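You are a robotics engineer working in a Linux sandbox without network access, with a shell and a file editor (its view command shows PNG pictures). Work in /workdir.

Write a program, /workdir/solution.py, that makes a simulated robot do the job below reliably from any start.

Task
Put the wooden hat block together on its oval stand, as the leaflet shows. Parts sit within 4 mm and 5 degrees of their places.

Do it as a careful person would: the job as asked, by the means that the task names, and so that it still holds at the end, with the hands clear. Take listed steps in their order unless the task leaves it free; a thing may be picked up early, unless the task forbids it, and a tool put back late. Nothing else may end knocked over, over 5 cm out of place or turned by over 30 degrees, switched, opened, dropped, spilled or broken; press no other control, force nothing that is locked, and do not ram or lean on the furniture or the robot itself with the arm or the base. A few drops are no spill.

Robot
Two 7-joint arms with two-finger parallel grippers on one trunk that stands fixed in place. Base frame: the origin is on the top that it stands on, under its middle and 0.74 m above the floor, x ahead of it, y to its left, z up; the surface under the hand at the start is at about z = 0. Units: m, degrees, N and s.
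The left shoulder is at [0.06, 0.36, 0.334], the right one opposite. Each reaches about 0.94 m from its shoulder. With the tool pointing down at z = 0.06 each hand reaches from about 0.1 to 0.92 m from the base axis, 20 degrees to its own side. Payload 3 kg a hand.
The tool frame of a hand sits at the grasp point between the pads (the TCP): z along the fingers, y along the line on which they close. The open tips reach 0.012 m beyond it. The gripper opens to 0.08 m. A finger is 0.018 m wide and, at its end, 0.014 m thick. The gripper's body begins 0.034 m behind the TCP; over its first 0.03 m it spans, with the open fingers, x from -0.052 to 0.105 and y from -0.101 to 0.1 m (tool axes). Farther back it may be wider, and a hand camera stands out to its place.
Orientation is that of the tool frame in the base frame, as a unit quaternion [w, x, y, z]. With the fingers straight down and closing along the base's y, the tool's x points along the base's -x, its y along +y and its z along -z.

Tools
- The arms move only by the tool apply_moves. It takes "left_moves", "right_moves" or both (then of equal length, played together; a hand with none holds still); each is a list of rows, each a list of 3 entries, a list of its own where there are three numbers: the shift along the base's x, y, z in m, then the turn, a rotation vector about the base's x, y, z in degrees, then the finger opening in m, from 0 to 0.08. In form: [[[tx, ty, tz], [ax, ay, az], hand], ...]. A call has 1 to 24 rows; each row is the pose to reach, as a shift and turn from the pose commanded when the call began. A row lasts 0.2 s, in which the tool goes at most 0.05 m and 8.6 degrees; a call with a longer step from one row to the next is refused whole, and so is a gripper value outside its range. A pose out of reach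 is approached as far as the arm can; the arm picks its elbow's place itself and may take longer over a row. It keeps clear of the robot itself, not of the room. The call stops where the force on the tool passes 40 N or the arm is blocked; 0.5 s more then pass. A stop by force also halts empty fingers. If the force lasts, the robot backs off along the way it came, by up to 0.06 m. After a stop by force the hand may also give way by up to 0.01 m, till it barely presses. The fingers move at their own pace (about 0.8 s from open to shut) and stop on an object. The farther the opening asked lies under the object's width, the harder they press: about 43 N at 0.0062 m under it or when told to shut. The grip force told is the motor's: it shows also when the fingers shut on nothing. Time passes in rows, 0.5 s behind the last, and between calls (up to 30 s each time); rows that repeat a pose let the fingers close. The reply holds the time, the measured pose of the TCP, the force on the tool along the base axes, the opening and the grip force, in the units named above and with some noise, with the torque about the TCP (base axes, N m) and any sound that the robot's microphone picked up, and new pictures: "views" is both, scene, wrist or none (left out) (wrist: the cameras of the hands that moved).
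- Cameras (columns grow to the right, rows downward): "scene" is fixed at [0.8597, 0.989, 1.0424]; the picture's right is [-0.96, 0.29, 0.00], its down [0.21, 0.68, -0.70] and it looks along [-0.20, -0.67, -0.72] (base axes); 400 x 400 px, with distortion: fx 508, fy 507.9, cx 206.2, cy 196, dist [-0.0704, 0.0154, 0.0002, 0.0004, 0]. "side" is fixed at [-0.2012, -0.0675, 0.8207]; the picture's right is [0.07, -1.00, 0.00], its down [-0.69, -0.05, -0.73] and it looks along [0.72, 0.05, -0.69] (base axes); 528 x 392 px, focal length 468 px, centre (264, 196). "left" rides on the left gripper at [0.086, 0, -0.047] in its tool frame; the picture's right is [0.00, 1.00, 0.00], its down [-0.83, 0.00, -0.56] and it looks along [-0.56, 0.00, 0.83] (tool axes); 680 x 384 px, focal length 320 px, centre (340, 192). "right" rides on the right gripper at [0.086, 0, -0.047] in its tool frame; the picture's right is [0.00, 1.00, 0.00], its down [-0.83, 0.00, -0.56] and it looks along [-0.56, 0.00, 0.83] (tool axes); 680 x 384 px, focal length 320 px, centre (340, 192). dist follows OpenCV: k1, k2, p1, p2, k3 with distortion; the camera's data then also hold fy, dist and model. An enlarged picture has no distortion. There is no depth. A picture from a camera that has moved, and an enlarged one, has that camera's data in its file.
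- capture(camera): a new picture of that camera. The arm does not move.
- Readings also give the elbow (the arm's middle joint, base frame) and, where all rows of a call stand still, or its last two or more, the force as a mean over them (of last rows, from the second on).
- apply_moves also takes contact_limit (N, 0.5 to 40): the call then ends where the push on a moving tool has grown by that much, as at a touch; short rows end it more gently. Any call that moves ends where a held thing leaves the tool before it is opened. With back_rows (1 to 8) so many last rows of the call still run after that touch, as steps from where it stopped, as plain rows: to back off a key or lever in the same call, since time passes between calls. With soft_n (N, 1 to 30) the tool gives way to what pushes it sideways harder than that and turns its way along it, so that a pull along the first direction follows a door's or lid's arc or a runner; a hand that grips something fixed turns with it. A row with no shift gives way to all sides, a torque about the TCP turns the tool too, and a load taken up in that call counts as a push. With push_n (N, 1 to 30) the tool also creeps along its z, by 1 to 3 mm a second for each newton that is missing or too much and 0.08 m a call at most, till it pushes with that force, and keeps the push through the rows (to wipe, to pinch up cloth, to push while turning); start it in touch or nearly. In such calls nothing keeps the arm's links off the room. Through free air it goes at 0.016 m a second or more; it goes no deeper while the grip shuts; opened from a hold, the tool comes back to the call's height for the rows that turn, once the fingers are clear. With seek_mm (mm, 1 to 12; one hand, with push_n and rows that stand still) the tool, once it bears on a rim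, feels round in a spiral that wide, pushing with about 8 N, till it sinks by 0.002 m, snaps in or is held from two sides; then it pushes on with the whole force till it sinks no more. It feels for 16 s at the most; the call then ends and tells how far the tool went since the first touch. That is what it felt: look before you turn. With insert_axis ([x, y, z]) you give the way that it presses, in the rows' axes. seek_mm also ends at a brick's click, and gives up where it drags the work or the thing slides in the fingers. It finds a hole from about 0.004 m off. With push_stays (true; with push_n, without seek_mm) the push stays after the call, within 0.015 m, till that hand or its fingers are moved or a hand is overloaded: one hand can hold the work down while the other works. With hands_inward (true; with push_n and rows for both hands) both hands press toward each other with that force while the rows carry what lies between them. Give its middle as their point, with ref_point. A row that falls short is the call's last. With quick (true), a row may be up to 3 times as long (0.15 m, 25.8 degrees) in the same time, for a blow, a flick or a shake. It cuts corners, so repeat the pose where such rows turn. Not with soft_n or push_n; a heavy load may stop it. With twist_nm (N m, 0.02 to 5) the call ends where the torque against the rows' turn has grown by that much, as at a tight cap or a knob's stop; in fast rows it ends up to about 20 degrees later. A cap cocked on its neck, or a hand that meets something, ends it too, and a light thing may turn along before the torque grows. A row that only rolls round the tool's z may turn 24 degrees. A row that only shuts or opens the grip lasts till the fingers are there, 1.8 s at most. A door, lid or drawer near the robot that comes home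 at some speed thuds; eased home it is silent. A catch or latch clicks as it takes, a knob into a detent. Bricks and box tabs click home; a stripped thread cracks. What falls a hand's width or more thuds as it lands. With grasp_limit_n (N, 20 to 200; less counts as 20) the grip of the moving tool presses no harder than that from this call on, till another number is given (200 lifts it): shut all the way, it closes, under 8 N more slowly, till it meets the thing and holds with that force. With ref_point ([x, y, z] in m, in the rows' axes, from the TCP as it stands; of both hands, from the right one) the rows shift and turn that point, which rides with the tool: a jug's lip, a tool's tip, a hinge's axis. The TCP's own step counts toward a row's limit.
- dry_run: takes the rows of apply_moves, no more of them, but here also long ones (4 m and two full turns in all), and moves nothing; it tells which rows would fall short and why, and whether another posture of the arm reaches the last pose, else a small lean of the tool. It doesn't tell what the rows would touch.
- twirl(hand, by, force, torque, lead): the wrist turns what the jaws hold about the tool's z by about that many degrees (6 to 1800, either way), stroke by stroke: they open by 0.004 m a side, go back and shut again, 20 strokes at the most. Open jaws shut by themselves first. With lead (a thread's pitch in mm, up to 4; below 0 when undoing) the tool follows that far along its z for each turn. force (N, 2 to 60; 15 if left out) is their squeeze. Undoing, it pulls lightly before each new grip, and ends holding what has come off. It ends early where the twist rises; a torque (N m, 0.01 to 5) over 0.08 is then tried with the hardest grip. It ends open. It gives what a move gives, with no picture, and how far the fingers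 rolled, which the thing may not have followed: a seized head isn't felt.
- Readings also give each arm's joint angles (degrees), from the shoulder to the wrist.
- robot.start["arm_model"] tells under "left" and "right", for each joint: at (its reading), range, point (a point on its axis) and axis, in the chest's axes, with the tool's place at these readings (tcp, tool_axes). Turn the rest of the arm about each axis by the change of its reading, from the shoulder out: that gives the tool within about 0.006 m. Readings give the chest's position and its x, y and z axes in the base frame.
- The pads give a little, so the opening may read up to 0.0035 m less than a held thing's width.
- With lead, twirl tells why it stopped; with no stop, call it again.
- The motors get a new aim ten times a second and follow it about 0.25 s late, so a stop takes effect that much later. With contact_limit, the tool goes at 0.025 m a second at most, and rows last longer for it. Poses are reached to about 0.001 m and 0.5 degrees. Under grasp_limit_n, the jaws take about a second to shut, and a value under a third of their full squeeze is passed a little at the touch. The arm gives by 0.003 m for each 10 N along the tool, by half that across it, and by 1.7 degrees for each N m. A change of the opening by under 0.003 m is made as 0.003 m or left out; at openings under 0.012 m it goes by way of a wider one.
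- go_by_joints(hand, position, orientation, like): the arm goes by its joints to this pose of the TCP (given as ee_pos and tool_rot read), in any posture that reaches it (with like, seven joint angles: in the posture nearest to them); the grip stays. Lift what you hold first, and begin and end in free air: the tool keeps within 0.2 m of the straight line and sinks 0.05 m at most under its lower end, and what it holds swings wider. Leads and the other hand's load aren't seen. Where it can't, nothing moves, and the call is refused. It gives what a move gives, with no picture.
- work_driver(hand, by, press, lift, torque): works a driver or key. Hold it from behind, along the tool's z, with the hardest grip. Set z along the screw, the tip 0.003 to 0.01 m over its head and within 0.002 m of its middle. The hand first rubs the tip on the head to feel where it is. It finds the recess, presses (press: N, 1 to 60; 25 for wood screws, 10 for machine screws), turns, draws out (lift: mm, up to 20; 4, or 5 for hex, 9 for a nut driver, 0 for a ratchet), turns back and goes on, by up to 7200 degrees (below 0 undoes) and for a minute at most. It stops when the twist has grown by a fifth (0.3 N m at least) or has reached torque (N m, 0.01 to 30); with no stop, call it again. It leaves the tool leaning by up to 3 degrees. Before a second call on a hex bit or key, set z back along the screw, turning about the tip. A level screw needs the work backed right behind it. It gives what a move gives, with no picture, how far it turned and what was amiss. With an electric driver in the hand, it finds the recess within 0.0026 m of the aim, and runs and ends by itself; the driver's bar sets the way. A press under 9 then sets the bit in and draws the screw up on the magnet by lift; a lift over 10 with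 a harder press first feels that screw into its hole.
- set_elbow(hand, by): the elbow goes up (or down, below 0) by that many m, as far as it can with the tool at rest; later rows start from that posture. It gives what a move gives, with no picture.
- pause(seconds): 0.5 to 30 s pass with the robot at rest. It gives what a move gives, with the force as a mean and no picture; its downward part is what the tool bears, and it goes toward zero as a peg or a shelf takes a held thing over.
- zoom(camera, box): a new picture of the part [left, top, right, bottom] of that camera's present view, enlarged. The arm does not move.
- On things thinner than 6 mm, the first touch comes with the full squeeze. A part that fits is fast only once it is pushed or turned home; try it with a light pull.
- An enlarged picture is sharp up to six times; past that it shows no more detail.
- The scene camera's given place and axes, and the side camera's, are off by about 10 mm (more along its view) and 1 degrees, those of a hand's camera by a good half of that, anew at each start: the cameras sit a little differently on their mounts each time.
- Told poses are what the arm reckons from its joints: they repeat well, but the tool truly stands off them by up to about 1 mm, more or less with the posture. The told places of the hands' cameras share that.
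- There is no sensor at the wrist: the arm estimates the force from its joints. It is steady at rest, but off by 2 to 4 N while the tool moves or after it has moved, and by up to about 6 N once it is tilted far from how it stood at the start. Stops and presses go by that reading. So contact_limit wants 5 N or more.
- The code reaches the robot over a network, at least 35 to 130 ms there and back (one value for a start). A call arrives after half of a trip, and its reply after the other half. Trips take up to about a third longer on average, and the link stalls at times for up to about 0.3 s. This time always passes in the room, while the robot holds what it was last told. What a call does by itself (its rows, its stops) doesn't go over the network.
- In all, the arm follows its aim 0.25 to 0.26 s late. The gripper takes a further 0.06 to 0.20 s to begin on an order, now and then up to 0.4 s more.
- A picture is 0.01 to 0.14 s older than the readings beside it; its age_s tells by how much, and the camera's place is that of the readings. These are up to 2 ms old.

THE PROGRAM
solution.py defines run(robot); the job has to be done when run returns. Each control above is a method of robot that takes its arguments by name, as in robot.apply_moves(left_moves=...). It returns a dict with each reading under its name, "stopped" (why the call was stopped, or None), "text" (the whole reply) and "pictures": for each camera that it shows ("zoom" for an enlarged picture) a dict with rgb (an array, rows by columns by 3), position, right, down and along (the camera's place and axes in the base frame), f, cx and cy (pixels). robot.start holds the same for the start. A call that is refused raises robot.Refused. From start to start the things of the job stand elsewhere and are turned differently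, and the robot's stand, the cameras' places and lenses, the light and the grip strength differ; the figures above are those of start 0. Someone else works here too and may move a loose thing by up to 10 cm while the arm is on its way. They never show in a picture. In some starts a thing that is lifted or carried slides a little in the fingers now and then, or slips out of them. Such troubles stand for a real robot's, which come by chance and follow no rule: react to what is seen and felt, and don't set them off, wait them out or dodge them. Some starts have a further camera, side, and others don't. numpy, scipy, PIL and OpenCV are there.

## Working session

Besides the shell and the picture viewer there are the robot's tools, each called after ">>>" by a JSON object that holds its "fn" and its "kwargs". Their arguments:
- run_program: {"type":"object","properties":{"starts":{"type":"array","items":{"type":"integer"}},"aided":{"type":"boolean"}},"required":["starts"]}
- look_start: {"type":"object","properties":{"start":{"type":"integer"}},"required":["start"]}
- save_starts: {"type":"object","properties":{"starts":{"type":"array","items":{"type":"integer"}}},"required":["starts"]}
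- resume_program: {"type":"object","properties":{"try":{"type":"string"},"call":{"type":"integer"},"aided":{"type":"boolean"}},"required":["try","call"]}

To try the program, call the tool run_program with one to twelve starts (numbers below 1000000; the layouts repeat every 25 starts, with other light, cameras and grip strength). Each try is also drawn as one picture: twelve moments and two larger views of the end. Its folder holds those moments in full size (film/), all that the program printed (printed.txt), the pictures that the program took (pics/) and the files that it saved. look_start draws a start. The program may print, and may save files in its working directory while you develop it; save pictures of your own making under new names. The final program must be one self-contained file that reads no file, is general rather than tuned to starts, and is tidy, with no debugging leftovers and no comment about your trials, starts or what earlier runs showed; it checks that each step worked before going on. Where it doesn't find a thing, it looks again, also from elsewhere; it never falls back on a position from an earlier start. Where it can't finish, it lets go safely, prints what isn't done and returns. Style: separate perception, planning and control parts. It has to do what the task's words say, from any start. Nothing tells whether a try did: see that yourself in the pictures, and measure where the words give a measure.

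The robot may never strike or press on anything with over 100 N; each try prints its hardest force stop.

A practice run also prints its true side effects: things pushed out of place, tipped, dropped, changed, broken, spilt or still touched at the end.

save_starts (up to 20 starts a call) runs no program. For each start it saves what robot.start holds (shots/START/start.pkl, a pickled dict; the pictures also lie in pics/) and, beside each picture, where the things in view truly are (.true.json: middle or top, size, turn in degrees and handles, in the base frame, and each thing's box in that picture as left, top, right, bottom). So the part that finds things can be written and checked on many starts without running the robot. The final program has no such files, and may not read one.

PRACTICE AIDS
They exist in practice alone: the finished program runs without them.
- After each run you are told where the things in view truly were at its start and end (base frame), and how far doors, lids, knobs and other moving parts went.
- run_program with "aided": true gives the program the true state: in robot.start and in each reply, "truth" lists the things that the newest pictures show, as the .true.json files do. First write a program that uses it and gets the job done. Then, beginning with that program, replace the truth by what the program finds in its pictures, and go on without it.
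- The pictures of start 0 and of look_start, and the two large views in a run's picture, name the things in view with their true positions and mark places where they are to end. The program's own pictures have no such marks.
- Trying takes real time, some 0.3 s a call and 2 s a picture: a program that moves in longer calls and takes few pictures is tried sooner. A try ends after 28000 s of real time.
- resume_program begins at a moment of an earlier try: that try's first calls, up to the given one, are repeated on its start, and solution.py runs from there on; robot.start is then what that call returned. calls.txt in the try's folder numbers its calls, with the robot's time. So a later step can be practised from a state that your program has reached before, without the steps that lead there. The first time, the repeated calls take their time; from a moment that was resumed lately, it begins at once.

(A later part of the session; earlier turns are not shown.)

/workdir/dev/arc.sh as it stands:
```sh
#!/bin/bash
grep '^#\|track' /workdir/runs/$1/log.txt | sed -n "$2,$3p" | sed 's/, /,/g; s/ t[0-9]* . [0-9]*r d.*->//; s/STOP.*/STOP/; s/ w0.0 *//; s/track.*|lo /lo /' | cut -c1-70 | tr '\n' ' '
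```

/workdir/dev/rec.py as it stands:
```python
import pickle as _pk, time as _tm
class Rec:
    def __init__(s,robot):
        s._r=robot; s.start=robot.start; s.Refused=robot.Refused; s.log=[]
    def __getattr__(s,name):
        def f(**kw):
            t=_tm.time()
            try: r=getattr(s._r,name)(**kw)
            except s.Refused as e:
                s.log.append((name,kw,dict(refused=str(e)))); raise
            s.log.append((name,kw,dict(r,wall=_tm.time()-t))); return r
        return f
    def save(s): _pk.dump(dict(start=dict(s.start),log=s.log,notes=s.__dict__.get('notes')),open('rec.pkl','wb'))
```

```bash
cd /workdir; bash dev/arc.sh 033_start12 1 30; cat dev/x3.py dev/x4.py dev/mkx.py
```

```text
#1 swing l [0.25,0.5,0.21] #2 [251.8,501.7,209.8] F[-0.7,-1.2,1.0] #3 [238.8,453.9,26.2] F[0.0,-0.9,1.6] #4 [257.1,448.9,26.0] F[-2.4,-2.6,0.8]STOP #5 [257.5,449.2,26.5] F[-5.0,-3.8,-0.1] #6 [258.0,448.8,26.5] F[-6.0,-0.3,-0.8] #7 [260.3,449.2,38.8] F[-9.9,0.7,-0.1] #8 [263.9,449.3,52.2] F[-10.8,-1.0,1.6] #9 [266.9,448.7,64.4] F[-15.6,1.3,5.3] #10 [273.3,448.6,76.8] F[-8.2,0.5,4.0] #11 [280.5,448.7,86.7] F[-8.8,0.0,4.9] #12 [289.2,448.8,97.0] F[-10.4,-1.3,9.4] #13 [299.1,448.3,105.8] F[-6.5,-1.8,5.7] #14 [310.0,448.4,113.9] F[-5.0,-0.6,6.5] #15 [321.7,448.1,119.9] F[-6.9,-1.5,10.7] #16 [334.4,448.0,125.1] F[-5.2,0.4,10.8] #17 [346.6,447.9,128.3] F[-2.8,0.3,12.8] #18 [359.5,447.6,130.5] F[-1.0,-1.2,11.1] #19 swing r [0.38,0.24,0.26]   lo 193 92% 1.8 1.3|ke 43 89% 1.9 0.1| #22 [366.0,447.5,130.7] F[-0.5,-1.8,13.4]   lo 188 92% 1.4 3.2|ke 42 89% 0.1 0.0| #25 [364.4,446.8,136.6] F[0.3,-1.1,-0.7] #26 [390.1,479.9,210.0] F[-0.7,-1.0,0.5] def exp(job,b,part):
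    s=Righter(job.planner,part).next_stroke(); h=s.hand; print(len(s.arc),s.tools[0,:3,:3].T.round(2).tolist())
    run_up,*tools=s.tools
    job.travel(h,s.posture); b.set_opening(h,0.0)
    b.move(h,[job.planner.approach(run_up)[1],run_up],contact_limit=12)
    ahead=unit((tools[-1]-tools[-2])[:3,3])
    b.move(h,tools,step=.005,contact_limit=9)
    job.scene.assume(part,s.result,Scene.ANYHOW)
    job.tip_up(h,part,s.arc,ahead)
    b.move(h,job.planner.approach(b.tool(h))[::-1],step=.015)
def exp(job,b,part):
    for i in range(8):
        try:
            if job.scene.missing(): job.survey()
            if not any(map(Righter.is_lying,job.scene.parts)): break
            job.stand_up()
        except Setback as e:
            print(e); job.withdraw()
    print(i,[(p.pose[:3,3],p.pose[:3,2]) for p in job.scene.parts if p.shape is LONG and p.pose is not None])
"""mkx.py RUN CALL exp.py : solution.py = lib + scene of that run at that call + experiment (defines exp(job,b,part))"""
from tools import *
import sys,base64,os,subprocess
run_,call,expf=sys.argv[1],int(sys.argv[2]),sys.argv[3]
cache=f'../runs/{run_}/x{call}.pkl'
if not os.path.exists(cache):
    D,shots=load(f'../runs/{run_}/rec.pkl'); job=job_at(run_,call); sc=job.scene
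    if sc.missing():
        for m in sc.mounts.values(): sc.assume(m,m.pose,spread(.0005,.05))
        sc.search([View(x['pic'],sc.mounts[x['cam']],x['clouds']) for x in shots if x['call']<=call][-8:])
    st={k:v for k,v in D['start'].items() if k!='pictures'}
    st['pictures']={h:{**D['start']['pictures'][h],'rgb':np.broadcast_to(np.uint8(0),(384,680,3)).copy()[:,:,:0]} for h in HANDS}
    st['table']=Volume([View(x['pic'],sc.mounts[x['cam']],x['clouds']) for x in shots[:8]]).table().corners
    pickle.dump((st,[t.pose for t in sc.things],[m.pose for m in sc.mounts.values()]),open(cache,'wb'))
blob=open(cache,'rb').read(); st,poses,mounts=pickle.loads(blob)
for T in poses[5:7]: print(None if T is None else (T[:3,3],T[:3,1],T[:3,2]))
txt=open('lib.py').read()+'\n'+open('rec.py').read()+open('log.py').read()+f'''
import base64,traceback
np.set_printoptions(precision=3,suppress=True,linewidth=160)
_st,_poses,_mounts=_pk.loads(base64.b64decode({base64.b64encode(blob)!r}))
def run(robot):
    r=Rec(robot); r.start={{**_st,**{{k:v for k,v in robot.start.items() if k!='pictures'}}}}; r.notes=[]
    job=Job(r); sc=job.scene; sc.table=Solid(_st['table'])
    for t,T in zip(sc.things,_poses): sc.assume(t,T,spread(.001,.03,rise=.0003,spin=.5) if T is not None and T[2,2]>.9999 else spread(.001,.5),flat=T is not None and T[2,2]>.9999)
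    for m,T in zip(sc.mounts.values(),_mounts): sc.assume(m,T,spread(.0005,.05))
    try: exp(job,job.body,([p for p in sc.parts if p.shape is LONG and p.pose is not None and p.pose[2,2]<.5]+[None])[0])
    except Exception: print(traceback.format_exc()[-900:])
    r.save()
def rep(b,tag,h='left'):
    s=b.state; print(tag,len(b.robot.log),(b.tool(h)[:3,3]*1e3).round(1),'F',s[h+'_wrist_force'],'w',round(b.width(h)*1e3,1),(s['stopped'] or '')[:60])
'''+open(expf).read()
open('../solution.py','w').write(txt)
```

View /workdir/runs/033_start12/film.png

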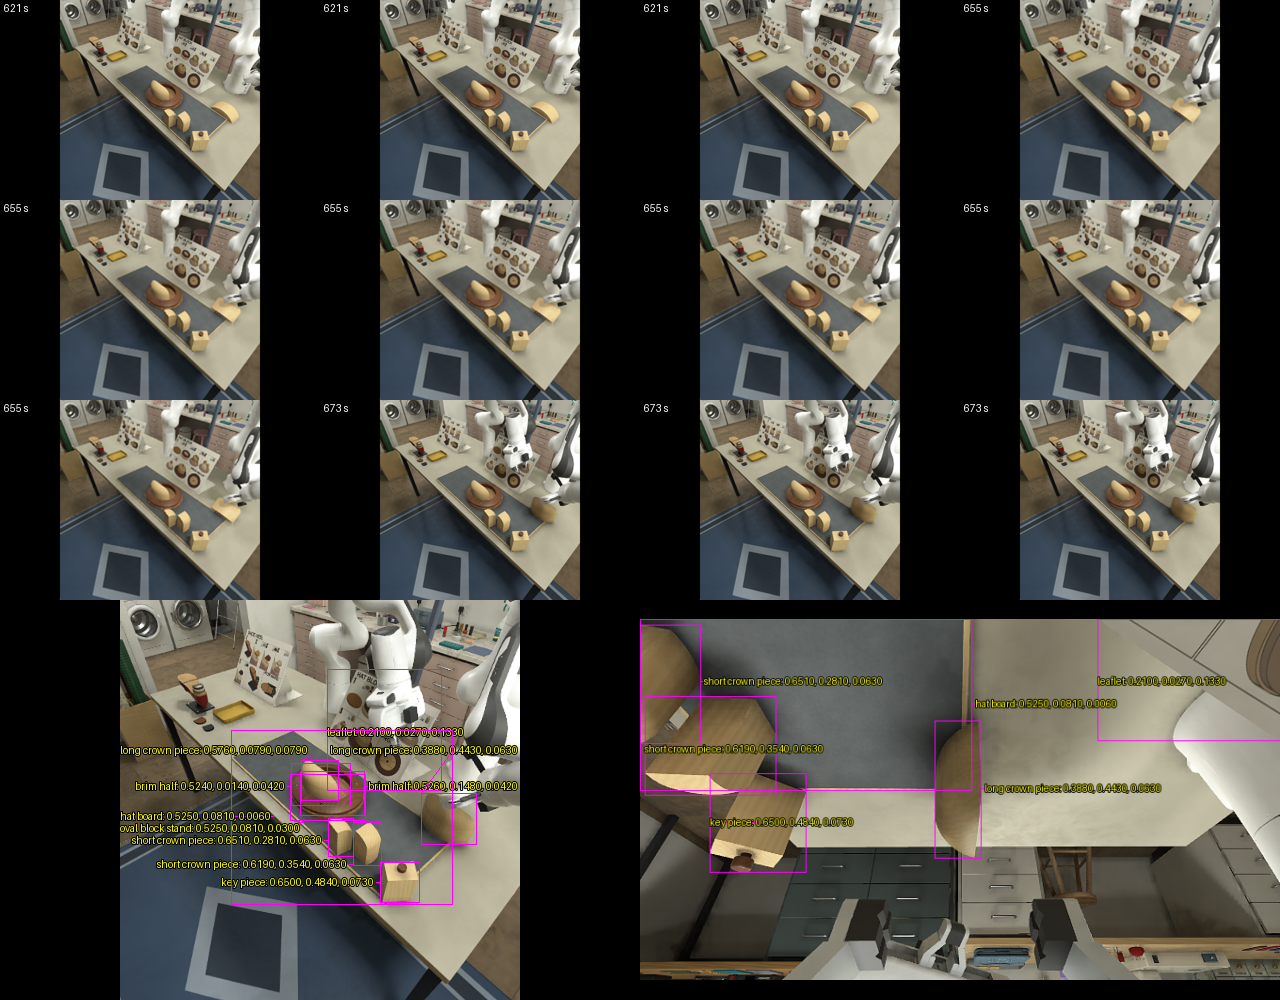

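```bash
cd /workdir/dev; export OMP_NUM_THREADS=1 OPENBLAS_NUM_THREADS=1; cp -r ../src src_033; python mkx.py 022_start8 339 x3.py
```

```text
(array([0.361, 0.283, 0.023]), array([-0.023,  0.064, -0.998]), array([-0.998,  0.06 ,  0.026]))
(array([0.461, 0.073, 0.028]), array([-1.   ,  0.026,  0.002]), array([ 0.002, -0.   ,  1.   ]))
```

>>> {"fn": "resume_program", "kwargs": {"try": "022_start8", "call": 339}}

```text
start 8: the program ran to its end; ended at 797 s after 26 calls; force stops 0; side effects: none; picture: runs/034_start8/film.png
truly, at the start (base frame, m): oval block stand middle [0.512, 0.073, 0.03], turned 89.0 degrees; brim half middle [0.507, -0.135, 0.026], turned -91.0 degrees; brim half middle [0.502, -0.33, 0.026], turned 64.0 degrees; long crown piece middle [0.277, 0.379, 0.025], turned 84.0 degrees; long crown piece middle [0.465, 0.392, 0.063], turned 69.0 degrees; short crown piece middle [0.602, 0.261, 0.063], turned 93.0 degrees; short crown piece middle [0.634, 0.349, 0.063], turned 62.0 degrees; key piece middle [0.591, 0.46, 0.073], turned -103.0 degrees; hat board middle [0.512, 0.073, 0.006], turned 89.0 degrees
truly, at the end (base frame, m): oval block stand middle [0.513, 0.073, 0.03], turned 88.0 degrees; brim half middle [0.51, 0.006, 0.042], turned -92.0 degrees; brim half middle [0.514, 0.14, 0.042], turned 88.0 degrees; long crown piece middle [0.372, 0.281, 0.063], turned 78.0 degrees; long crown piece middle [0.462, 0.074, 0.079], turned 88.0 degrees; short crown piece middle [0.603, 0.261, 0.063], turned 92.0 degrees; short crown piece middle [0.634, 0.349, 0.063], turned 62.0 degrees; key piece middle [0.591, 0.46, 0.073], turned -103.0 degrees; hat board middle [0.513, 0.073, 0.006], turned 88.0 degrees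; leaflet middle [0.172, -0.011, 0.133], turned 91.0 degrees
13 [[-0.85, -0.45, 0.27], [-0.42, 0.89, 0.15], [-0.31, 0.02, -0.95]]
```

```bash
cd /workdir; bash dev/arc.sh 034_start8 1 30; cd dev;  export OMP_NUM_THREADS=1 OPENBLAS_NUM_THREADS=1; python build.py rec.py log.py; cat ../src/c_search.py
```

```text
#1 swing r [0.31,0.28,0.21] #2 [307.3,280.9,210.3] F[1.1,1.1,1.2] #3 [224.4,298.9,45.9] F[0.7,0.7,1.4] #4 [241.2,294.1,46.7] F[-1.4,0.4,-0.5]STOP #5 [241.2,294.5,45.9] F[-3.8,0.8,2.0] #6 [241.2,294.5,45.9] F[-3.7,0.8,1.9] #7 [249.1,294.4,58.0] F[-6.1,-0.6,-0.1] #8 [256.3,294.3,71.4] F[-5.6,-1.8,1.4] #9 [264.3,293.6,81.7] F[-6.5,-1.5,3.4] #10 [272.9,292.8,91.8] F[-7.6,-0.5,3.6] #11 [282.4,292.7,101.1] F[-7.2,-1.3,4.7] #12 [291.1,292.0,109.6] F[-9.2,-3.9,11.7] #13 [302.3,291.3,116.9] F[-7.5,-5.6,12.2] #14 [313.4,290.8,122.3] F[-5.6,0.1,9.0] #15 [325.3,290.6,126.4] F[-4.7,-0.3,9.0] #16 [336.2,290.1,129.2] F[-2.8,2.0,10.6] #17 [349.5,290.2,130.5] F[-1.1,0.3,10.1] #18 [363.2,289.7,130.0] F[0.3,0.6,10.1] #19 swing l [0.3,0.55,0.31]   lo 225 96% 6.2 10.7|sh 37 93% 0.4 0.0|sh 106 95% 0.4 0.0| #22 [367.1,289.4,129.7] F[0.9,1.5,9.0]   lo 232 95% 0.2 2.0|sh 38 92% 0.1 0.0|sh 106 95% 0.3 0.0| #25 [365.1,288.6,133.1] F[-0.2,1.3,-0.8] #26 [384.0,287.8,210.5] F[0.5,0.1,-1.8] 

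# ======================================================================================
# Perception: searching the table for the things, and keeping track of them
# ======================================================================================

def tints(view):
    """How yellow and how red each pixel is, whatever its brightness."""
    red, green, blue = np.log(view.rgb + 0.02).transpose(2, 0, 1)
    return np.dstack([(red + green) / 2 - blue, red - green])


def table_tint(views):
    """The commonest tint among the brighter pixels."""
    bright = np.vstack([tints(v)[(v.clear > 0) & (v.rgb[..., 1] > np.median(v.rgb[..., 1])) & (v.rgb[..., 0] < 0.97)]
                        for v in views])
    counts, edges = np.histogram(bright[:, 0], 60, (-0.15, 0.45))
    peak = edges[np.convolve(counts, np.ones(3), "same").argmax()] + 0.005
    return np.median(bright[np.abs(bright[:, 0] - peak) < 0.02], 0)


def colour_masks(view, table):
    yellow, red = (tints(view) - table).transpose(2, 0, 1)
    wood = ((yellow > 0.09) | (red > 0.12)) & (yellow < 0.72)
    dark = wood & (red > 0.7 * yellow)
    felt = (yellow < -0.07) & (yellow > -0.25)
    board = cv2.morphologyEx(np.uint8(wood | felt), cv2.MORPH_CLOSE, np.ones((5, 5))) > 0
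    return {"pale": wood & ~dark, "dark": dark, "wood": wood, "board": board, "table": ~wood & (yellow > -0.06),
            "unsure": wood | (view.rgb[..., 0] > 0.97)}


class Volume:
    """The space over the table, in cells, and the colours that the pictures show along the lines through them."""

    CELL = 0.006
    LOW = np.array([-0.1, -0.9, 0.002])
    COUNTS = (185, 300, 34)

    def __init__(self, views):
        self.views = views
        tables = {mount: table_tint([v for v in views if v.mount is mount]) for mount in {v.mount for v in views}}
        self.masks = [colour_masks(view, tables[view.mount]) for view in views]

    def seen_through(self, view, image):
        """For each cell, the value of the image's pixel that looks through it."""
        camera = inverse(view.pose)
        lens = np.c_[np.eye(3)[:, :2] * view.f, [*view.centre, 1]]
        layers = []
        for level in range(self.COUNTS[2]):
            origin = apply(camera, self.LOW + level * self.CELL * Z)
            warp = lens @ np.c_[self.CELL * camera[:3, [1, 0]], origin]
            layers.append(cv2.warpPerspective(image, warp, self.COUNTS[1::-1], flags=cv2.INTER_NEAREST | cv2.WARP_INVERSE_MAP))
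        return np.array(layers)

    def evidence(self, colour, known=()):
        """From -1 to 1: how well the pictures agree that a cell has the colour and isn't a known thing."""
        votes, seen = np.zeros((2, self.COUNTS[2], *self.COUNTS[:2]), np.int16)
        for view, masks in zip(self.views, self.masks):
            vote = np.int16(np.where(masks[colour], 1, np.where(masks["unsure"], 0, -4)) * view.clear)
            for thing in known:
                for solid in thing.shape.solids:
                    outline = cv2.convexHull(np.int32(view.project(apply(thing.pose, solid.corners)).round()))
                    cv2.fillConvexPoly(vote, outline, 0)
            vote = self.seen_through(view, vote)
            votes += vote
            seen += vote != 0
        return np.clip(votes / np.float32(seen + 1), -1, 1).transpose(1, 2, 0).copy()

    @cached_property
    def table_top(self):
        """Which columns of cells stand on the table."""
        bare = cv2.morphologyEx(np.uint8(self.evidence("table")[..., 0] > 0.3), cv2.MORPH_OPEN, np.ones((5, 5)))
        patches = [c for c in cv2.findContours(bare, cv2.RETR_EXTERNAL, cv2.CHAIN_APPROX_SIMPLE)[0]
                   if cv2.contourArea(c) * self.CELL ** 2 > 0.01]
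        if not patches:
            return np.ones(bare.shape, bool)
        return cv2.fillConvexPoly(0 * bare, cv2.convexHull(np.vstack(patches)), 1) > 0

    def table(self):
        """The space over and under the table."""
        outline = np.argwhere(self.table_top) * self.CELL + self.LOW[:2]
        return Solid(np.vstack([np.c_[outline, np.full(len(outline), z)] for z in (-1, 1)]))

    def index(self, points):
        return np.round(points / self.CELL).astype(int) @ [self.COUNTS[1] * self.COUNTS[2], self.COUNTS[2], 1]


class Pattern:
    """Points that have a thing's colour and points round it that haven't, and the ways it can rest.

    Colour alone can't tell a pose from its twins, which are turned about the vertical by so many degrees.
    """

    def __init__(self, shape, colour, downs=(-Z,), twins=(0,), yaws=range(0, 360, 10), points=None):
        self.shape, self.colour, self.twins, self.yaws = shape, colour, twins, yaws
        self.inside, self.outside = (p[::len(p) // 120 + 1] for p in points or self._filling(shape))
        self.anchor = self.inside[np.linalg.norm(self.inside - self.inside.mean(0), axis=1).argmin()]
        rests = [turn(np.cross(down, -Z) if abs(down[2]) < 1 else X, angle_between(down, -Z)) for down in downs]
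        self.rests = [shifted(rest, -apply(rest, shape.corners)[:, 2].min() * Z) for rest in rests]

    @staticmethod
    def _filling(shape):
        points = np.random.default_rng(0).uniform(shape.low - 0.02, shape.high + 0.02, (6000, 3))
        depth = shape.distance(points)
        return points[depth < -0.003], points[(depth > 0.006) & (depth < 0.016) & (points[:, 2] > 0)]

    def _matches(self, volume, evidence, rest):
        """Scores and poses of the best few places for the thing in one way of resting."""
        level = int(round((apply(rest, self.anchor)[2] - volume.LOW[2]) / volume.CELL))
        spots = np.argwhere((evidence[..., level] > 0.25) & volume.table_top)
        spots = spots[::len(spots) // 2500 + 1]
        spots = np.c_[spots, np.full(len(spots), level)] * volume.CELL
        poses = [turn(Z, yaw) @ rest for yaw in self.yaws]

        def mean(T, points):
            offsets = volume.index((points - self.anchor) @ T[:3, :3].T)
            return evidence.take(volume.index(spots)[:, None] + offsets, mode="clip").mean(1)

        scores = np.array([mean(T, self.inside) - 0.6 * mean(T, self.outside) for T in poses])
        for _ in range(4 if len(spots) else 0):
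            yaw, spot = np.unravel_index(scores.argmax(), scores.shape)
            shift = (spots[spot] + volume.LOW - apply(poses[yaw], self.anchor)) * [1, 1, 0]
            yield scores[yaw, spot], shifted(poses[yaw], shift)
            scores[:, np.linalg.norm(spots - spots[spot], axis=1) < 0.04] = -2

    def proposals(self, volume, evidence, floors, thorough):
        """Poses worth fitting: the best few, or the best of each way of resting at each likely place."""
        matches = [(score, i, T) for i, rest in enumerate(self.rests) for floor in floors
                   for score, T in self._matches(volume, evidence, shifted(rest, floor * Z)) if score > 0.2]
        places, chosen = [], {}
        for _, rest, T in sorted(matches, key=lambda match: -match[0]):
            middle = apply(T, self.inside.mean(0))
            near = [i for i, place in enumerate(places) if np.linalg.norm((middle - place)[:2]) < 0.04]
            places += [] if near else [middle]
            chosen.setdefault((near[0] if near else len(places) - 1, rest), (T, middle))
        kept = [match for (place, _), match in chosen.items() if place < 5] if thorough else list(chosen.values())[:5]
        twins = range(0, 360, 45) if thorough and len(self.twins) > 2 else self.twins
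        return [spun(T, middle, yaw) for T, middle in kept for yaw in twins]


def frame_points(a, b):
    """Points along an oblong at about the height of the board."""
    corners = closed(oblong(a, b, 0.009))
    return np.linspace(corners[:-1], corners[1:], 16).reshape(-1, 3)


PATTERNS = {pattern.shape: pattern for pattern in (
    Pattern(BOARD, "board", yaws=range(0, 180, 2), points=(frame_points(0.392, 0.137), frame_points(0.428, 0.173))),
    Pattern(LEAFLET, "wood", yaws=range(0, 360, 3),
            points=(np.vstack(printed_ovals(0.3) + printed_ovals(0.7)), np.vstack(printed_ovals(1.25)))),
    Pattern(STAND, "pale", yaws=range(0, 180, 10)),
    Pattern(BRIM, "dark", (-Z, Z)),
    Pattern(LONG, "pale", (-Z, Y, -Y), twins=(0, 180)),
    Pattern(SHORT, "pale", (-Z, Y, -Y, X, -X), twins=(0, 90, 180, 270)),
    Pattern(KEY, "pale", (-Z, X, Y), twins=(0, 90, 180, 270)))}


@dataclass
class Effort:
    """One round of the search: the heights that things may rest on, and how widely their edges are sought."""
    floors: list
    thorough: bool
    reaches: tuple


class Scene:
    """Where the things are believed to be, how the cameras sit on the hands, and how sure all that is."""

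    ANYHOW = spread(0.01, 8)
    FLAT = spread(0.01, 0.03, rise=0.0003, spin=8)
    RELEASED = spread(0.003, 3)
    SLIDING = spread(0.0003, 0, rise=0, spin=0.15)
    ROCKING = spread(0.0004, 0.3)
    VIEW_ERROR = spread(0.0004, 0.06)
    FLOORS = np.array([0.0, BOARD_TOP, BOARD_TOP + STAND_TOP])
    COARSE = (24, 24, 17, 12, 8, 5, 3)
    FINE = (8, 5, 3, 2)
    EFFORTS = (Effort([0.005], False, COARSE), Effort([0.005], True, COARSE),
               Effort([0.005], True, (48, 48, 34) + COARSE), Effort([0.026, 0.045], True, (34,) + COARSE))

    def __init__(self):
        self.mounts = {hand: Estimate(pose=np.eye(4)) for hand in HANDS}
        self.board, self.leaflet, self.stand = Estimate(BOARD), Estimate(LEAFLET), Estimate(STAND)
        self.parts = [Estimate(shape) for shape in LEAFLET_ORDER]
        self.things = [self.board, self.leaflet, self.stand] + self.parts
        self.slots = {e: 6 * i + np.arange(6) for i, e in enumerate(list(self.mounts.values()) + self.things)}
        self.doubt = block_diag(*[spread(0.006, 0.7)] * len(self.slots))
        self.last_seen, self.table = {}, None

    def found(self):
        return [thing for thing in self.things if thing.pose is not None]

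    def missing(self):
        return [thing for thing in self.things if thing.pose is None]

    def assume(self, thing, T, doubt, flat=False):
        """Forgets what was known of a thing's pose, and takes it to be T."""
        thing.pose, thing.flat = T, flat
        self.doubt[self.slots[thing]] = self.doubt[:, self.slots[thing]] = 0
        self.loosen(thing, doubt)

    def adopt(self, thing, guess):
        self.assume(thing, guess.pose, self.FLAT if guess.flat else self.ANYHOW, guess.flat)

    def loosen(self, thing, doubt):
        self.doubt[np.ix_(self.slots[thing], self.slots[thing])] += doubt

    def lose(self, thing):
        thing.pose, self.last_seen[thing] = None, thing.pose

    def was_on_side(self, side):
        """Whether a missing thing was last seen, or might have got to, on that side of the robot."""
        return any(thing not in self.last_seen or self.last_seen[thing][:3, 3] @ side > -0.1 for thing in self.missing())

    @staticmethod
    def in_hand(T, grasp, freedom=1):
        """The doubt about a held part's pose: it can slide and swing between the pads, and do little else."""
        axes = (T @ grasp)[:3, :3]
        rates = block_diag(axes, axes)
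        rates[:3, 3:] = np.cross(axes.T, -T[:3, :3] @ grasp[:3, 3]).T
        loose = freedom * np.r_[0.0025, 0.0005, 0.0025, np.radians([0.8, 3, 0.8])]
        return rates @ np.diag(loose ** 2) @ rates.T

    def correct(self, views, reaches, learn=True):
        """Fits the mounts and all found things to the views."""
        things = self.found()
        estimates = list(self.mounts.values()) + things
        where = np.concatenate([self.slots[e] for e in estimates])
        information = np.linalg.inv(block_diag(self.doubt[np.ix_(where, where)], *[self.VIEW_ERROR] * len(views)))
        known = adjust(estimates + [view.error for view in views], information, views, things, things, reaches)
        if learn:
            self.doubt[np.ix_(where, where)] = np.linalg.inv(known)[:len(where), :len(where)]

    # Keeping track

    def track(self, views, hold=None):
        """Follows the things in new views. One that isn't where it was is fitted anew, or else goes missing."""
        for thing in self.found():
            self.loosen(thing, self.SLIDING if thing.flat else self.ROCKING)
        self.correct(views, (5, 3, 1.5), learn=False)
        for thing in self.found():
            count, share = support(views, thing, self.found())
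            if hold and hold.part is thing:
                if share < 0.85:
                    self._refit_held(views, hold, share)
            elif count > (100 if thing is self.stand else 40) and (share < 0.7 or not thing.flat):
                self._refit(views, thing, share)
        self.correct(views, (2, 1.2))

    def _refit(self, views, thing, share):
        last, thing.pose = thing.pose, None
        guesses = [guess for reaches in (self.COARSE, self.FINE) for guess in self._guesses(views, thing.shape, last, reaches)]
        best = max(guesses, key=lambda guess: self._merit(views, guess))
        merit, settles = self._merit(views, best), best.flat and not thing.flat and gap_between(last, best.pose)[0] < 0.004
        thing.pose = last
        if merit > max(0.62, share + (-0.05 if settles else 0.12)):
            self.adopt(thing, best)
        elif share < (0.25 if thing is self.stand else 0.36):
            self.lose(thing)

    def _refit_held(self, views, hold, share):
        part, last, tool = hold.part, hold.part.pose, hold.part.pose @ hold.grasp
        starts = [last] + [shifted(spun(tool @ inverse(hold.planned.pose), tool[:3, 3], swing, tool[:3, 1]), -sunk * Z)
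                           for swing in (0, -12, 12, -25, 25) for sunk in (0.002, 0.012)]
        part.pose = None
        guesses = [self._fitted(views, Estimate(part.shape, T), self.in_hand(T, hold.grasp, freedom), reaches)
                   for T in starts for freedom, reaches in ((5, self.COARSE), (2, self.FINE))]
        best = max(guesses, key=lambda guess: self._merit(views, guess))
        better = self._merit(views, best) > max(0.55, share + 0.04)
        part.pose = last
        if better:
            self.assume(part, best.pose, self.in_hand(best.pose, hold.grasp))

    # Searching

    def search(self, views, hints=()):
        """Finds the missing things: the board first, since it shows how the cameras sit. Hints are tried first."""
        hints = [Estimate(thing.shape, T) for thing, T in self.last_seen.items() if thing.pose is None] + list(hints)
        self._accept_best(views, [g for hint in hints for g in self._guesses(views, hint.shape, hint.pose, self.FINE)], 0.68)
        if self.board.pose is None:
            guesses = self._candidates(Volume(views), [BOARD], self.EFFORTS[0])
            if not guesses:
                return
            self.adopt(self.board, max(guesses, key=lambda guess: self._merit(views, guess)))
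            self.correct(views, self.COARSE, learn=False)
        volume = Volume(views) if self.missing() else None
        self.table = self.table or volume.table()
        for effort in self.EFFORTS:
            for shapes in ((STAND, BRIM), (LEAFLET,), (LONG,), (KEY, SHORT)):
                shapes = [shape for shape in shapes if any(thing.shape is shape for thing in self.missing())]
                self._accept_best(views, self._candidates(volume, shapes, effort), 0.6 if LEAFLET in shapes else 0.68)
        self.correct(views, (5, 2))

    def _candidates(self, volume, shapes, effort):
        known = [thing for thing in self.found() if thing is not self.board]
        guesses = []
        for shape in shapes:
            pattern, floors = PATTERNS[shape], [0.0] if shape in (BOARD, LEAFLET) else effort.floors
            for T in pattern.proposals(volume, volume.evidence(pattern.colour, known), floors, effort.thorough):
                guesses += self._guesses(volume.views, shape, T, effort.reaches)
        return guesses

    def _fitted(self, views, guess, doubt, reaches):
        adjust([guess], np.linalg.inv(doubt), views, [guess], self.found(), reaches)
        return guess

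    def _guesses(self, views, shape, T, reaches):
        """A thing of that shape, drawn from T to the pictures' edges; if about upright, also flat on each floor near it."""
        def flat_on(floor, start):
            return Estimate(shape, pose([*start[:2, 3], floor]) @ turn(Z, heading(start[:3, 0])), flat=True)

        if shape in (BOARD, LEAFLET):
            return [self._fitted(views, flat_on(0.0, T), self.FLAT, reaches)]
        free = self._fitted(views, Estimate(shape, T), self.ANYHOW, reaches)
        tilt, offsets = angle_between(free.pose[:3, 2], Z), np.abs(free.pose[2, 3] - self.FLOORS)
        flats = [self._fitted(views, flat_on(floor, free.pose), self.FLAT, self.FINE)
                 for floor in self.FLOORS[offsets < 0.007] if tilt < 8]
        return flats if tilt < 2 and offsets.min() < 0.0028 else [free] + flats

    def _merit(self, views, guess):
        """The share of a guess's edges that the pictures show; nothing where it runs into another thing."""
        points = apply(guess.pose, np.vstack([guess.shape.skin, guess.shape.core]))
        depths = [thing.shape.distance(apply(inverse(thing.pose), points)).min() for thing in self.found()]
        if min(depths + [points[:, 2].min()]) < -0.005:
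            return 0.0
        count, share = support(views, guess, self.found())
        return (share + 0.04 * guess.flat) * count / (count + 10)

    def _accept_best(self, views, guesses, needed):
        """Accepts guesses one by one, the best first, each judged among the things accepted before."""
        while True:
            wanted = {thing.shape: thing for thing in self.missing()}
            merits = {guess: self._merit(views, guess) for guess in guesses if guess.shape in wanted}
            if max(merits.values(), default=0) < needed:
                return
            best = max(merits, key=merits.get)
            guesses = [guess for guess, merit in merits.items() if merit > 0.4 and guess is not best]
            self.adopt(wanted[best.shape], best)
            self.correct(views, (12, 8, 5), learn=False)
```

>>> {"fn": "run_program", "kwargs": {"starts": [1,8,12,16,18,19]}}

```text
start 1: the program ran to its end; ended at 825 s after 371 calls; force stops 0; side effects: none; picture: runs/035_start1/film.png
truly, at the start (base frame, m): oval block stand middle [0.553, -0.012, 0.03], turned 4.0 degrees; brim half middle [0.584, -0.243, 0.026], turned -89.0 degrees; brim half middle [0.463, -0.424, 0.026], turned 74.0 degrees; long crown piece middle [0.319, 0.225, 0.025], turned 91.0 degrees; long crown piece middle [0.511, 0.26, 0.063], turned 89.0 degrees; short crown piece middle [0.611, 0.176, 0.063], turned 95.0 degrees; short crown piece middle [0.673, 0.254, 0.063], turned -62.0 degrees; key piece middle [0.588, 0.351, 0.073], turned -179.0 degrees; hat board middle [0.528, -0.015, 0.006], turned 91.0 degrees; leaflet middle [0.18, 0.066, 0.133], turned 90.0 degrees
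truly, at the end (base frame, m): oval block stand middle [0.553, -0.012, 0.03], turned 4.0 degrees; brim half middle [0.487, -0.017, 0.042], turned -176.0 degrees; brim half middle [0.62, -0.008, 0.042], turned 4.0 degrees; long crown piece middle [0.557, -0.063, 0.079], turned -176.0 degrees; long crown piece middle [0.55, 0.038, 0.079], turned 4.0 degrees; short crown piece middle [0.617, -0.008, 0.079], turned 4.0 degrees; short crown piece middle [0.49, -0.018, 0.079], turned -176.0 degrees; key piece middle [0.553, -0.013, 0.089], turned -176.0 degrees
The hat block is put together.

start 8: the program ran to its end; ended at 557 s after 243 calls; force stops 0; side effects: none; picture: runs/035_start8/film.png
truly, at the start (base frame, m): oval block stand middle [0.512, 0.073, 0.03], turned 89.0 degrees; brim half middle [0.507, -0.135, 0.026], turned -91.0 degrees; brim half middle [0.502, -0.33, 0.026], turned 64.0 degrees; long crown piece middle [0.277, 0.379, 0.025], turned 84.0 degrees; long crown piece middle [0.465, 0.392, 0.063], turned 69.0 degrees; short crown piece middle [0.602, 0.261, 0.063], turned 93.0 degrees; short crown piece middle [0.634, 0.349, 0.063], turned 62.0 degrees; key piece middle [0.591, 0.46, 0.073], turned -103.0 degrees; hat board middle [0.512, 0.073, 0.006], turned 89.0 degrees
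truly, at the end (base frame, m): oval block stand middle [0.512, 0.073, 0.03], turned 88.0 degrees; brim half middle [0.51, 0.007, 0.042], turned -92.0 degrees; brim half middle [0.514, 0.14, 0.042], turned 89.0 degrees; long crown piece middle [0.296, 0.301, 0.025], turned 95.0 degrees; long crown piece middle [0.463, 0.074, 0.079], turned 88.0 degrees; short crown piece middle [0.602, 0.261, 0.063], turned 93.0 degrees; short crown piece middle [0.634, 0.349, 0.063], turned 62.0 degrees; key piece middle [0.591, 0.46, 0.073], turned -103.0 degrees; yellow scrap tray middle [0.48, -0.655, 0.013], turned 90.0 degrees
Setback: the long crown piece slipped out of the fingers
Not done: there is no way to take hold of the long crown piece. Not in place: long crown piece, short crown piece, short crown piece, key piece

start 12: the program ran to its end; ended at 1130 s after 438 calls; force stops 0; side effects: hat end0 on the floor; picture: runs/035_start12/film.png
truly, at the start (base frame, m): oval block stand middle [0.524, 0.081, 0.03], turned 89.0 degrees; brim half middle [0.521, -0.128, 0.026], turned -91.0 degrees; brim half middle [0.564, -0.331, 0.026], turned -78.0 degrees; long crown piece middle [0.357, 0.396, 0.061], turned -133.0 degrees; long crown piece middle [0.485, 0.392, 0.063], turned -90.0 degrees; short crown piece middle [0.65, 0.281, 0.063], turned 168.0 degrees; short crown piece middle [0.618, 0.355, 0.063], turned 86.0 degrees; key piece middle [0.649, 0.484, 0.073], turned 140.0 degrees; hat board middle [0.524, 0.081, 0.006], turned 89.0 degrees
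truly, at the end (base frame, m): oval block stand middle [0.525, 0.081, 0.03], turned 89.0 degrees; brim half middle [0.526, 0.148, 0.042], turned 89.0 degrees; brim half middle [0.524, 0.015, 0.042], turned -91.0 degrees; long crown piece middle [0.476, 0.081, 0.079], turned 90.0 degrees; long crown piece middle [0.576, 0.08, 0.079], turned -91.0 degrees; short crown piece middle [1.247, 0.315, -0.709], turned -129.0 degrees; short crown piece middle [0.613, 0.27, 0.038], turned 23.0 degrees; key piece middle [0.651, 0.484, 0.073], turned 140.0 degrees; yellow scrap tray middle [0.48, -0.655, 0.013], turned 90.0 degrees
Setback: the brim half slipped out of the fingers
Setback: the long crown piece slipped out of the fingers
Setback: the short crown piece slipped out of the fingers
Setback: the brim half is no longer where it was
Setback: the short crown piece slipped out of the fingers
Not done: there is no way to take hold of the short crown piece. Not in place: short crown piece, short crown piece, key piece

start 16: the program ran to its end; ended at 440 s after 246 calls; force stops 0; side effects: none; picture: runs/035_start16/film.png
truly, at the start (base frame, m): oval block stand middle [0.533, 0.076, 0.03], turned 91.0 degrees; brim half middle [0.536, -0.133, 0.026], turned -89.0 degrees; brim half middle [0.538, -0.259, 0.026], turned -89.0 degrees; long crown piece middle [0.351, 0.337, 0.061], turned -177.0 degrees; long crown piece middle [0.515, 0.351, 0.063], turned 89.0 degrees; short crown piece middle [0.587, 0.313, 0.063], turned 172.0 degrees; short crown piece middle [0.672, 0.367, 0.063], turned -119.0 degrees; key piece middle [0.561, 0.588, 0.025], turned 178.0 degrees; hat board middle [0.533, 0.076, 0.006], turned 91.0 degrees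; leaflet middle [0.207, -0.024, 0.133], turned 83.0 degrees
truly, at the end (base frame, m): oval block stand middle [0.533, 0.076, 0.03], turned 91.0 degrees; brim half middle [0.535, 0.009, 0.042], turned -89.0 degrees; brim half middle [0.533, 0.143, 0.042], turned 91.0 degrees; long crown piece middle [0.483, 0.076, 0.079], turned 91.0 degrees; long crown piece middle [0.585, 0.076, 0.079], turned -89.0 degrees; short crown piece middle [0.533, 0.14, 0.079], turned 91.0 degrees; short crown piece middle [0.535, 0.012, 0.079], turned -89.0 degrees; key piece middle [0.534, 0.076, 0.089], turned 91.0 degrees; yellow scrap tray middle [0.48, -0.655, 0.013], turned 90.0 degrees
Setback: the key piece slipped out of the fingers
The hat block is put together.

start 18: the program ran to its end; ended at 350 s after 203 calls; force stops 0; side effects: none; picture: runs/035_start18/film.png
truly, at the start (base frame, m): oval block stand middle [0.514, 0.078, 0.03], turned 89.0 degrees; brim half middle [0.511, -0.13, 0.026], turned -91.0 degrees; brim half middle [0.456, -0.298, 0.026], turned -90.0 degrees; long crown piece middle [0.382, 0.319, 0.063], turned 76.0 degrees; long crown piece middle [0.502, 0.353, 0.063], turned 87.0 degrees; short crown piece middle [0.601, 0.267, 0.063], turned 93.0 degrees; short crown piece middle [0.607, 0.352, 0.063], turned 86.0 degrees; key piece middle [0.604, 0.48, 0.073], turned -37.0 degrees; hat board middle [0.514, 0.078, 0.006], turned 89.0 degrees
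truly, at the end (base frame, m): oval block stand middle [0.514, 0.078, 0.03], turned 89.0 degrees; brim half middle [0.514, 0.011, 0.042], turned -91.0 degrees; brim half middle [0.516, 0.145, 0.042], turned 89.0 degrees; long crown piece middle [0.464, 0.079, 0.079], turned 89.0 degrees; long crown piece middle [0.565, 0.077, 0.079], turned -91.0 degrees; short crown piece middle [0.513, 0.015, 0.079], turned -91.0 degrees; short crown piece middle [0.515, 0.142, 0.079], turned 89.0 degrees; key piece middle [0.514, 0.079, 0.089], turned -91.0 degrees; yellow scrap tray middle [0.48, -0.655, 0.013], turned 90.0 degrees
The hat block is put together.

start 19: the program ran to its end; ended at 406 s after 224 calls; force stops 0; side effects: none; picture: runs/035_start19/film.png
truly, at the start (base frame, m): oval block stand middle [0.532, 0.07, 0.03], turned 91.0 degrees; brim half middle [0.535, -0.139, 0.026], turned -89.0 degrees; brim half middle [0.536, -0.265, 0.026], turned -89.0 degrees; long crown piece middle [0.393, 0.331, 0.063], turned 42.0 degrees; long crown piece middle [0.514, 0.345, 0.063], turned 89.0 degrees; short crown piece middle [0.648, 0.274, 0.063], turned -61.0 degrees; short crown piece middle [0.646, 0.357, 0.063], turned -101.0 degrees; key piece middle [0.586, 0.56, 0.025], turned -35.0 degrees; hat board middle [0.532, 0.07, 0.006], turned 91.0 degrees; leaflet middle [0.167, 0.002, 0.133], turned 89.0 degrees
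truly, at the end (base frame, m): oval block stand middle [0.533, 0.07, 0.03], turned 91.0 degrees; brim half middle [0.534, 0.003, 0.042], turned -90.0 degrees; brim half middle [0.533, 0.137, 0.042], turned 91.0 degrees; long crown piece middle [0.483, 0.07, 0.079], turned 90.0 degrees; long crown piece middle [0.584, 0.07, 0.079], turned -90.0 degrees; short crown piece middle [0.534, 0.006, 0.079], turned -90.0 degrees; short crown piece middle [0.533, 0.134, 0.079], turned 90.0 degrees; key piece middle [0.534, 0.069, 0.089], turned -90.0 degrees; yellow scrap tray middle [0.48, -0.655, 0.013], turned 90.0 degrees
The hat block is put together.
```

```bash
cd /workdir; cat dev/lc.sh dev/sum.py dev/log.py dev/rec.py dev/tools.py; grep -n "Setback\|slip\|transfer\|stroke" runs/035_start8/log.txt | head -40; grep -n "Setback\|slip\|transfer\|stroke" runs/035_start12/log.txt | head -40
```

```text
#!/bin/bash
# lc.sh RUN FROM TO [width]
sed -n "$2,$3p" /workdir/runs/$1/log.txt | grep -v swing | sed 's/ -> /→/; s/, /,/g; s/clNone//; s/bo [0-9]* [0-9]*% [0-9.]* [0-9.]*|//; s/le [0-9]* [0-9]*% [0-9.]* [0-9.]*|//; s/ a\[[^]]*\]//; s/STOP.*changed by as.*/STOP/; s/ t[0-9]* / /; s/ [0-9.]*s / /' | cut -c1-${4:-130}
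import sys,glob,re
for f in sorted(glob.glob(f'/workdir/runs/{sys.argv[1]}*/log.txt')):
    L=open(f).read().split('\n'); o=f.split('/')[-2]+' '
    for l in L:
        if l.startswith('PLAN'):
            m=l.split(); o+=' '+(m[2][0].upper()+m[3]+('' if 'seat True' in l else '>park') if len(m)>3 else 'NONE')
        elif l.startswith('PRINT S'): o+='!'
        elif l.startswith('search'): o+=' S'+l.split('missing')[1].replace("'",'').replace(' ','').replace('[]','')
        elif 'STOP' in l and 'changed by as much' not in l: o+='#'
        elif re.match(r'#\d+ t\d+ . \d+r d\[0.0, 0.0, [1-9]\d+\.\d\].* o0 clNone',l) and ', 12.0]' not in l: o+='^'
        elif l.startswith('wall'): o+=' '+l.split()[1]
    print(o)
import traceback as _tb
_L=open('log.txt','w')
def _log(*a): print(*a,file=_L,flush=True)
def _wrap(cls,name,after):
    f=getattr(cls,name)
    def g(self,*a,**k):
        t=_tm.time(); r=f(self,*a,**k); after(self,r,_tm.time()-t,*a,**k); return r
    setattr(cls,name,g)
def _n(th): return th.shape.name[:2]
def _call(self,r,t,control,**k):
    if control=='apply_moves':
        h='left' if 'left_moves' in k else 'right'; row=k[h+'_moves'][-1]
        _log(f"#{len(self.robot.log)} t{r['time_s']:.0f} {h[0]} {len(k[h+'_moves'])}r d{np.round(np.array(row[0])*1e3,1).tolist()} a{np.round(row[1],1).tolist()} o{row[2]*1e3:.0f} cl{k.get('contact_limit')} -> {np.round(np.array(r[h+'_ee_pos'])*1e3,1).tolist()} F{r[h+'_wrist_force']} w{r[h+'_width']*1e3:.1f} {('STOP '+r['stopped'][:70]) if r['stopped'] else ''} {r.get('sound') or ''}")
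    elif control=='go_by_joints': _log(f"#{len(self.robot.log)} swing {k['hand'][0]} {np.round(k['position'],2).tolist()}")
_wrap(Body,'call',_call)
_tr=Scene.track
def _track(self,views,held=None):
    t=_tm.time(); before={th:th.pose for th in self.found()}; _tr(self,views,held); o=f'  track {len(views)}v {_tm.time()-t:.1f}s '
    for th,T in before.items():
        if th.pose is None: o+=f'{_n(th)} LOST|'; continue
        c,s=support(views,th,self.found()); d,a=gap_between(T,th.pose)
        if c>15: o+=f"{'*' if held and held.part is th else ''}{_n(th)} {c} {s*100:.0f}% {d*1e3:.1f} {a:.1f}|"
    _log(o); _JOB[0].body.robot.notes.append((len(_JOB[0].body.robot.log),len(views),[th.pose for th in self.things],[m.pose for m in self.mounts.values()],[v.error.pose for v in views]))
Scene.track=_track
_wrap(Scene,'search',lambda s,r,t,v,h:_log(f'search {len(v)}v {t:.0f}s missing',[_n(x) for x in s.missing()]))
def _nt(s,r,t):
    _log(f'PLAN {t:.1f}s',r and f"{r.hand} {_n(r.part)} at {r.part.pose[:3,3].round(3).tolist()} grasp {r.grasp.pose[:3,3].round(3).tolist()} lean {angle_between(r.grasp.pose[:3,2],-Z):.0f} seat {r.goal.on_stand} {s.assembly.way(r.goal)[-1][:3,3].round(3).tolist()} q {r.posture.round().tolist()}")
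_wrap(Planner,'next_transfer',_nt)
_wrap(Job,'withdraw',lambda s,r,t:_log('WITHDRAWN'))
def _dl(s,r,t):
    o='SEATED '
    for p in s.scene.parts:
        if (seat:=s.assembly.seat_of(p)):
            tw=twist_between(np.eye(4),inverse(s.scene.stand.pose@seat.pose)@p.pose); o+=f'{_n(p)} {tw[0]*1e3:.1f} {tw[1]*1e3:.1f} {np.degrees(tw[5]):.1f}|'
    _log(o)
_wrap(Job,'deliver',_dl); _wrap(Job,'inspect',_dl)
_JOB=[]
_wrap(Job,'__init__',lambda s,r,t,robot:_JOB.append(s))
_run=run; _print=print
def print(*a,**k):
    _print(*a,**k)
    if 'file' not in k: _log('PRINT',*a)
def run(robot):
    robot=Rec(robot); robot.notes=[]; t=_tm.time()
    try: _run(robot)
    except Exception: print(_tb.format_exc()[-900:])
    _log(f'wall {_tm.time()-t:.0f}s calls {len(robot.log)}'); robot.save()
def _ns(s,r,t):
    _log(f'STROKE {t:.0f}s',s.start[:3,3].round(3).tolist(),round(heading(s.start[:3,0])),'FD' if s.lying is s.FLAT_DOWN else 'CD',r and f"{r.hand} {'TIP' if len(r.arc) else len(r.tools)} {r.tools[0,:3,3].round(3).tolist()} z{r.tools[0,:3,2].round(1).tolist()} => {apply(r.result,.048*Z).round(3).tolist()} {round(heading(-r.result[:3,2]))}")
_wrap(Righter,'next_stroke',_ns)
import pickle as _pk, time as _tm
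class Rec:
    def __init__(s,robot):
        s._r=robot; s.start=robot.start; s.Refused=robot.Refused; s.log=[]
    def __getattr__(s,name):
        def f(**kw):
            t=_tm.time()
            try: r=getattr(s._r,name)(**kw)
            except s.Refused as e:
                s.log.append((name,kw,dict(refused=str(e)))); raise
            s.log.append((name,kw,dict(r,wall=_tm.time()-t))); return r
        return f
    def save(s): _pk.dump(dict(start=dict(s.start),log=s.log,notes=s.__dict__.get('notes')),open('rec.pkl','wb'))
import lib
from lib import *
import pickle,glob,json,time
from mont import mont
np.set_printoptions(precision=3,suppress=True,linewidth=160)
def load(path):
    D=pickle.load(open(path,'rb'))
    class R: start=D['start']
    body=Body(R); shots=[]; truth={}
    for i,(n,kw,r) in enumerate(D['log']):
        body.state={**body.state,**r}
        if n in('capture','zoom'):
            shots.append(dict(cam=kw['camera'],pic=r['pictures'][kw['camera'] if n=='capture' else 'zoom'],clouds=body.clouds('left')+body.clouds('right'),call=i+1,state=body.state))
    return D,shots
def truths(D):
    seen={}
    for r in [D['start']]+[r for _,_,r in D['log']]:
        t=r.get('truth') or []
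        if isinstance(t,dict): t=t.get('things',[])
        for x in t: seen[(x['name'],tuple(x['centre']))]=x
    return list(seen.values())
def from_truth(t):
    sh={'oval':STAND,'brim':BRIM,'long':LONG,'shor':SHORT,'key ':KEY,'hat ':BOARD,'leaf':getattr(lib,'LEAFLET',None)}.get(t['name'][:4])
    if not sh or (t['name'][:4]=='leaf' and t['centre'][1]<-.45): return None
    T=pose(t['centre'])@turn(Z,t['yaw'])
    if t['tilt']>60: T=T@turn(X,-90)
    return Estimate(sh,T@pose(-sh.middle))
def draw(v,things,S=1,reach=2):
    im=cv2.resize(np.uint8(np.clip(v.rgb*(0.6+0.4*v.clear[...,None]),0,1)*255),None,fx=S,fy=S,interpolation=cv2.INTER_CUBIC)
    for s in sight_all([v],things,things,reach):
        for u,m,w in zip(v.project(apply(s.thing.pose,s.points)),s.misses()/s.slack,s.weights):
            q=np.round((u+.5)*S-.5).astype(int); cv2.circle(im,(int(q[0]),int(q[1])),1,(0,255,0) if abs(m)<1 and w>.3 else (255,0,0) if w>.3 else (0,0,255),-1)
    return im
def looks(path):
    """(call, views, things) for each track of a logged run"""
    D,shots=load(path if path.endswith('.pkl') else f'../runs/{path}/rec.pkl'); out=[]
    for call,n,poses,mounts,errs in D['notes']:
        sh=[x for x in shots if x['call']<=call][-n:]; M={h:Estimate(pose=m) for h,m in zip(HANDS,mounts)}
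        def mk(sh=sh,M=M,errs=errs):
            vs=[View(x['pic'],M[x['cam']],x['clouds']) for x in sh]
            for v,e in zip(vs,errs): v.error.pose=e
            return vs
        out.append((call,mk,[Estimate(s,T) for s,T in zip((BOARD,LEAFLET,STAND)+LEAFLET_ORDER,poses) if T is not None]))
    return out
def job_at(run,call):
    """A Job in the state of a logged run after that call (scene of the last track before it)"""
    D=pickle.load(open(f'../runs/{run}/rec.pkl','rb'))
    class R: start=D['start']
    job=Job(R)
    for _,_,r in D['log'][:call]: job.body.state={**job.body.state,**r}
    c,n,poses,mounts,errs=[x for x in D['notes'] if x[0]<=call][-1]
    for t,T in zip(job.scene.things,poses): t.pose=T
    for m,T in zip(job.scene.mounts.values(),mounts): m.pose=T
    for h in HANDS:
        if 0.015<job.body.width(h) and job.body.state[h+'_finger_force']>15:
            T=job.body.tool(h); p=min([p for p in job.scene.parts if p.pose is not None],key=lambda p:p.shape.distance(apply(inverse(p.pose),T[:3,3][None]))[0])
            G=inverse(p.pose)@T; job.hold=Hold(h,p,G,min(GRASPS[p.shape],key=lambda g:np.linalg.norm(twist_between(g.pose,G)*[10,10,10,1,1,1])))
    return job
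73:PRINT Setback: the long crown piece slipped out of the fingers
24:PRINT Setback: the brim half slipped out of the fingers
122:PRINT Setback: the long crown piece slipped out of the fingers
280:PRINT Setback: the short crown piece slipped out of the fingers
315:PRINT Setback: the brim half is no longer where it was
369:PRINT Setback: the short crown piece slipped out of the fingers
```

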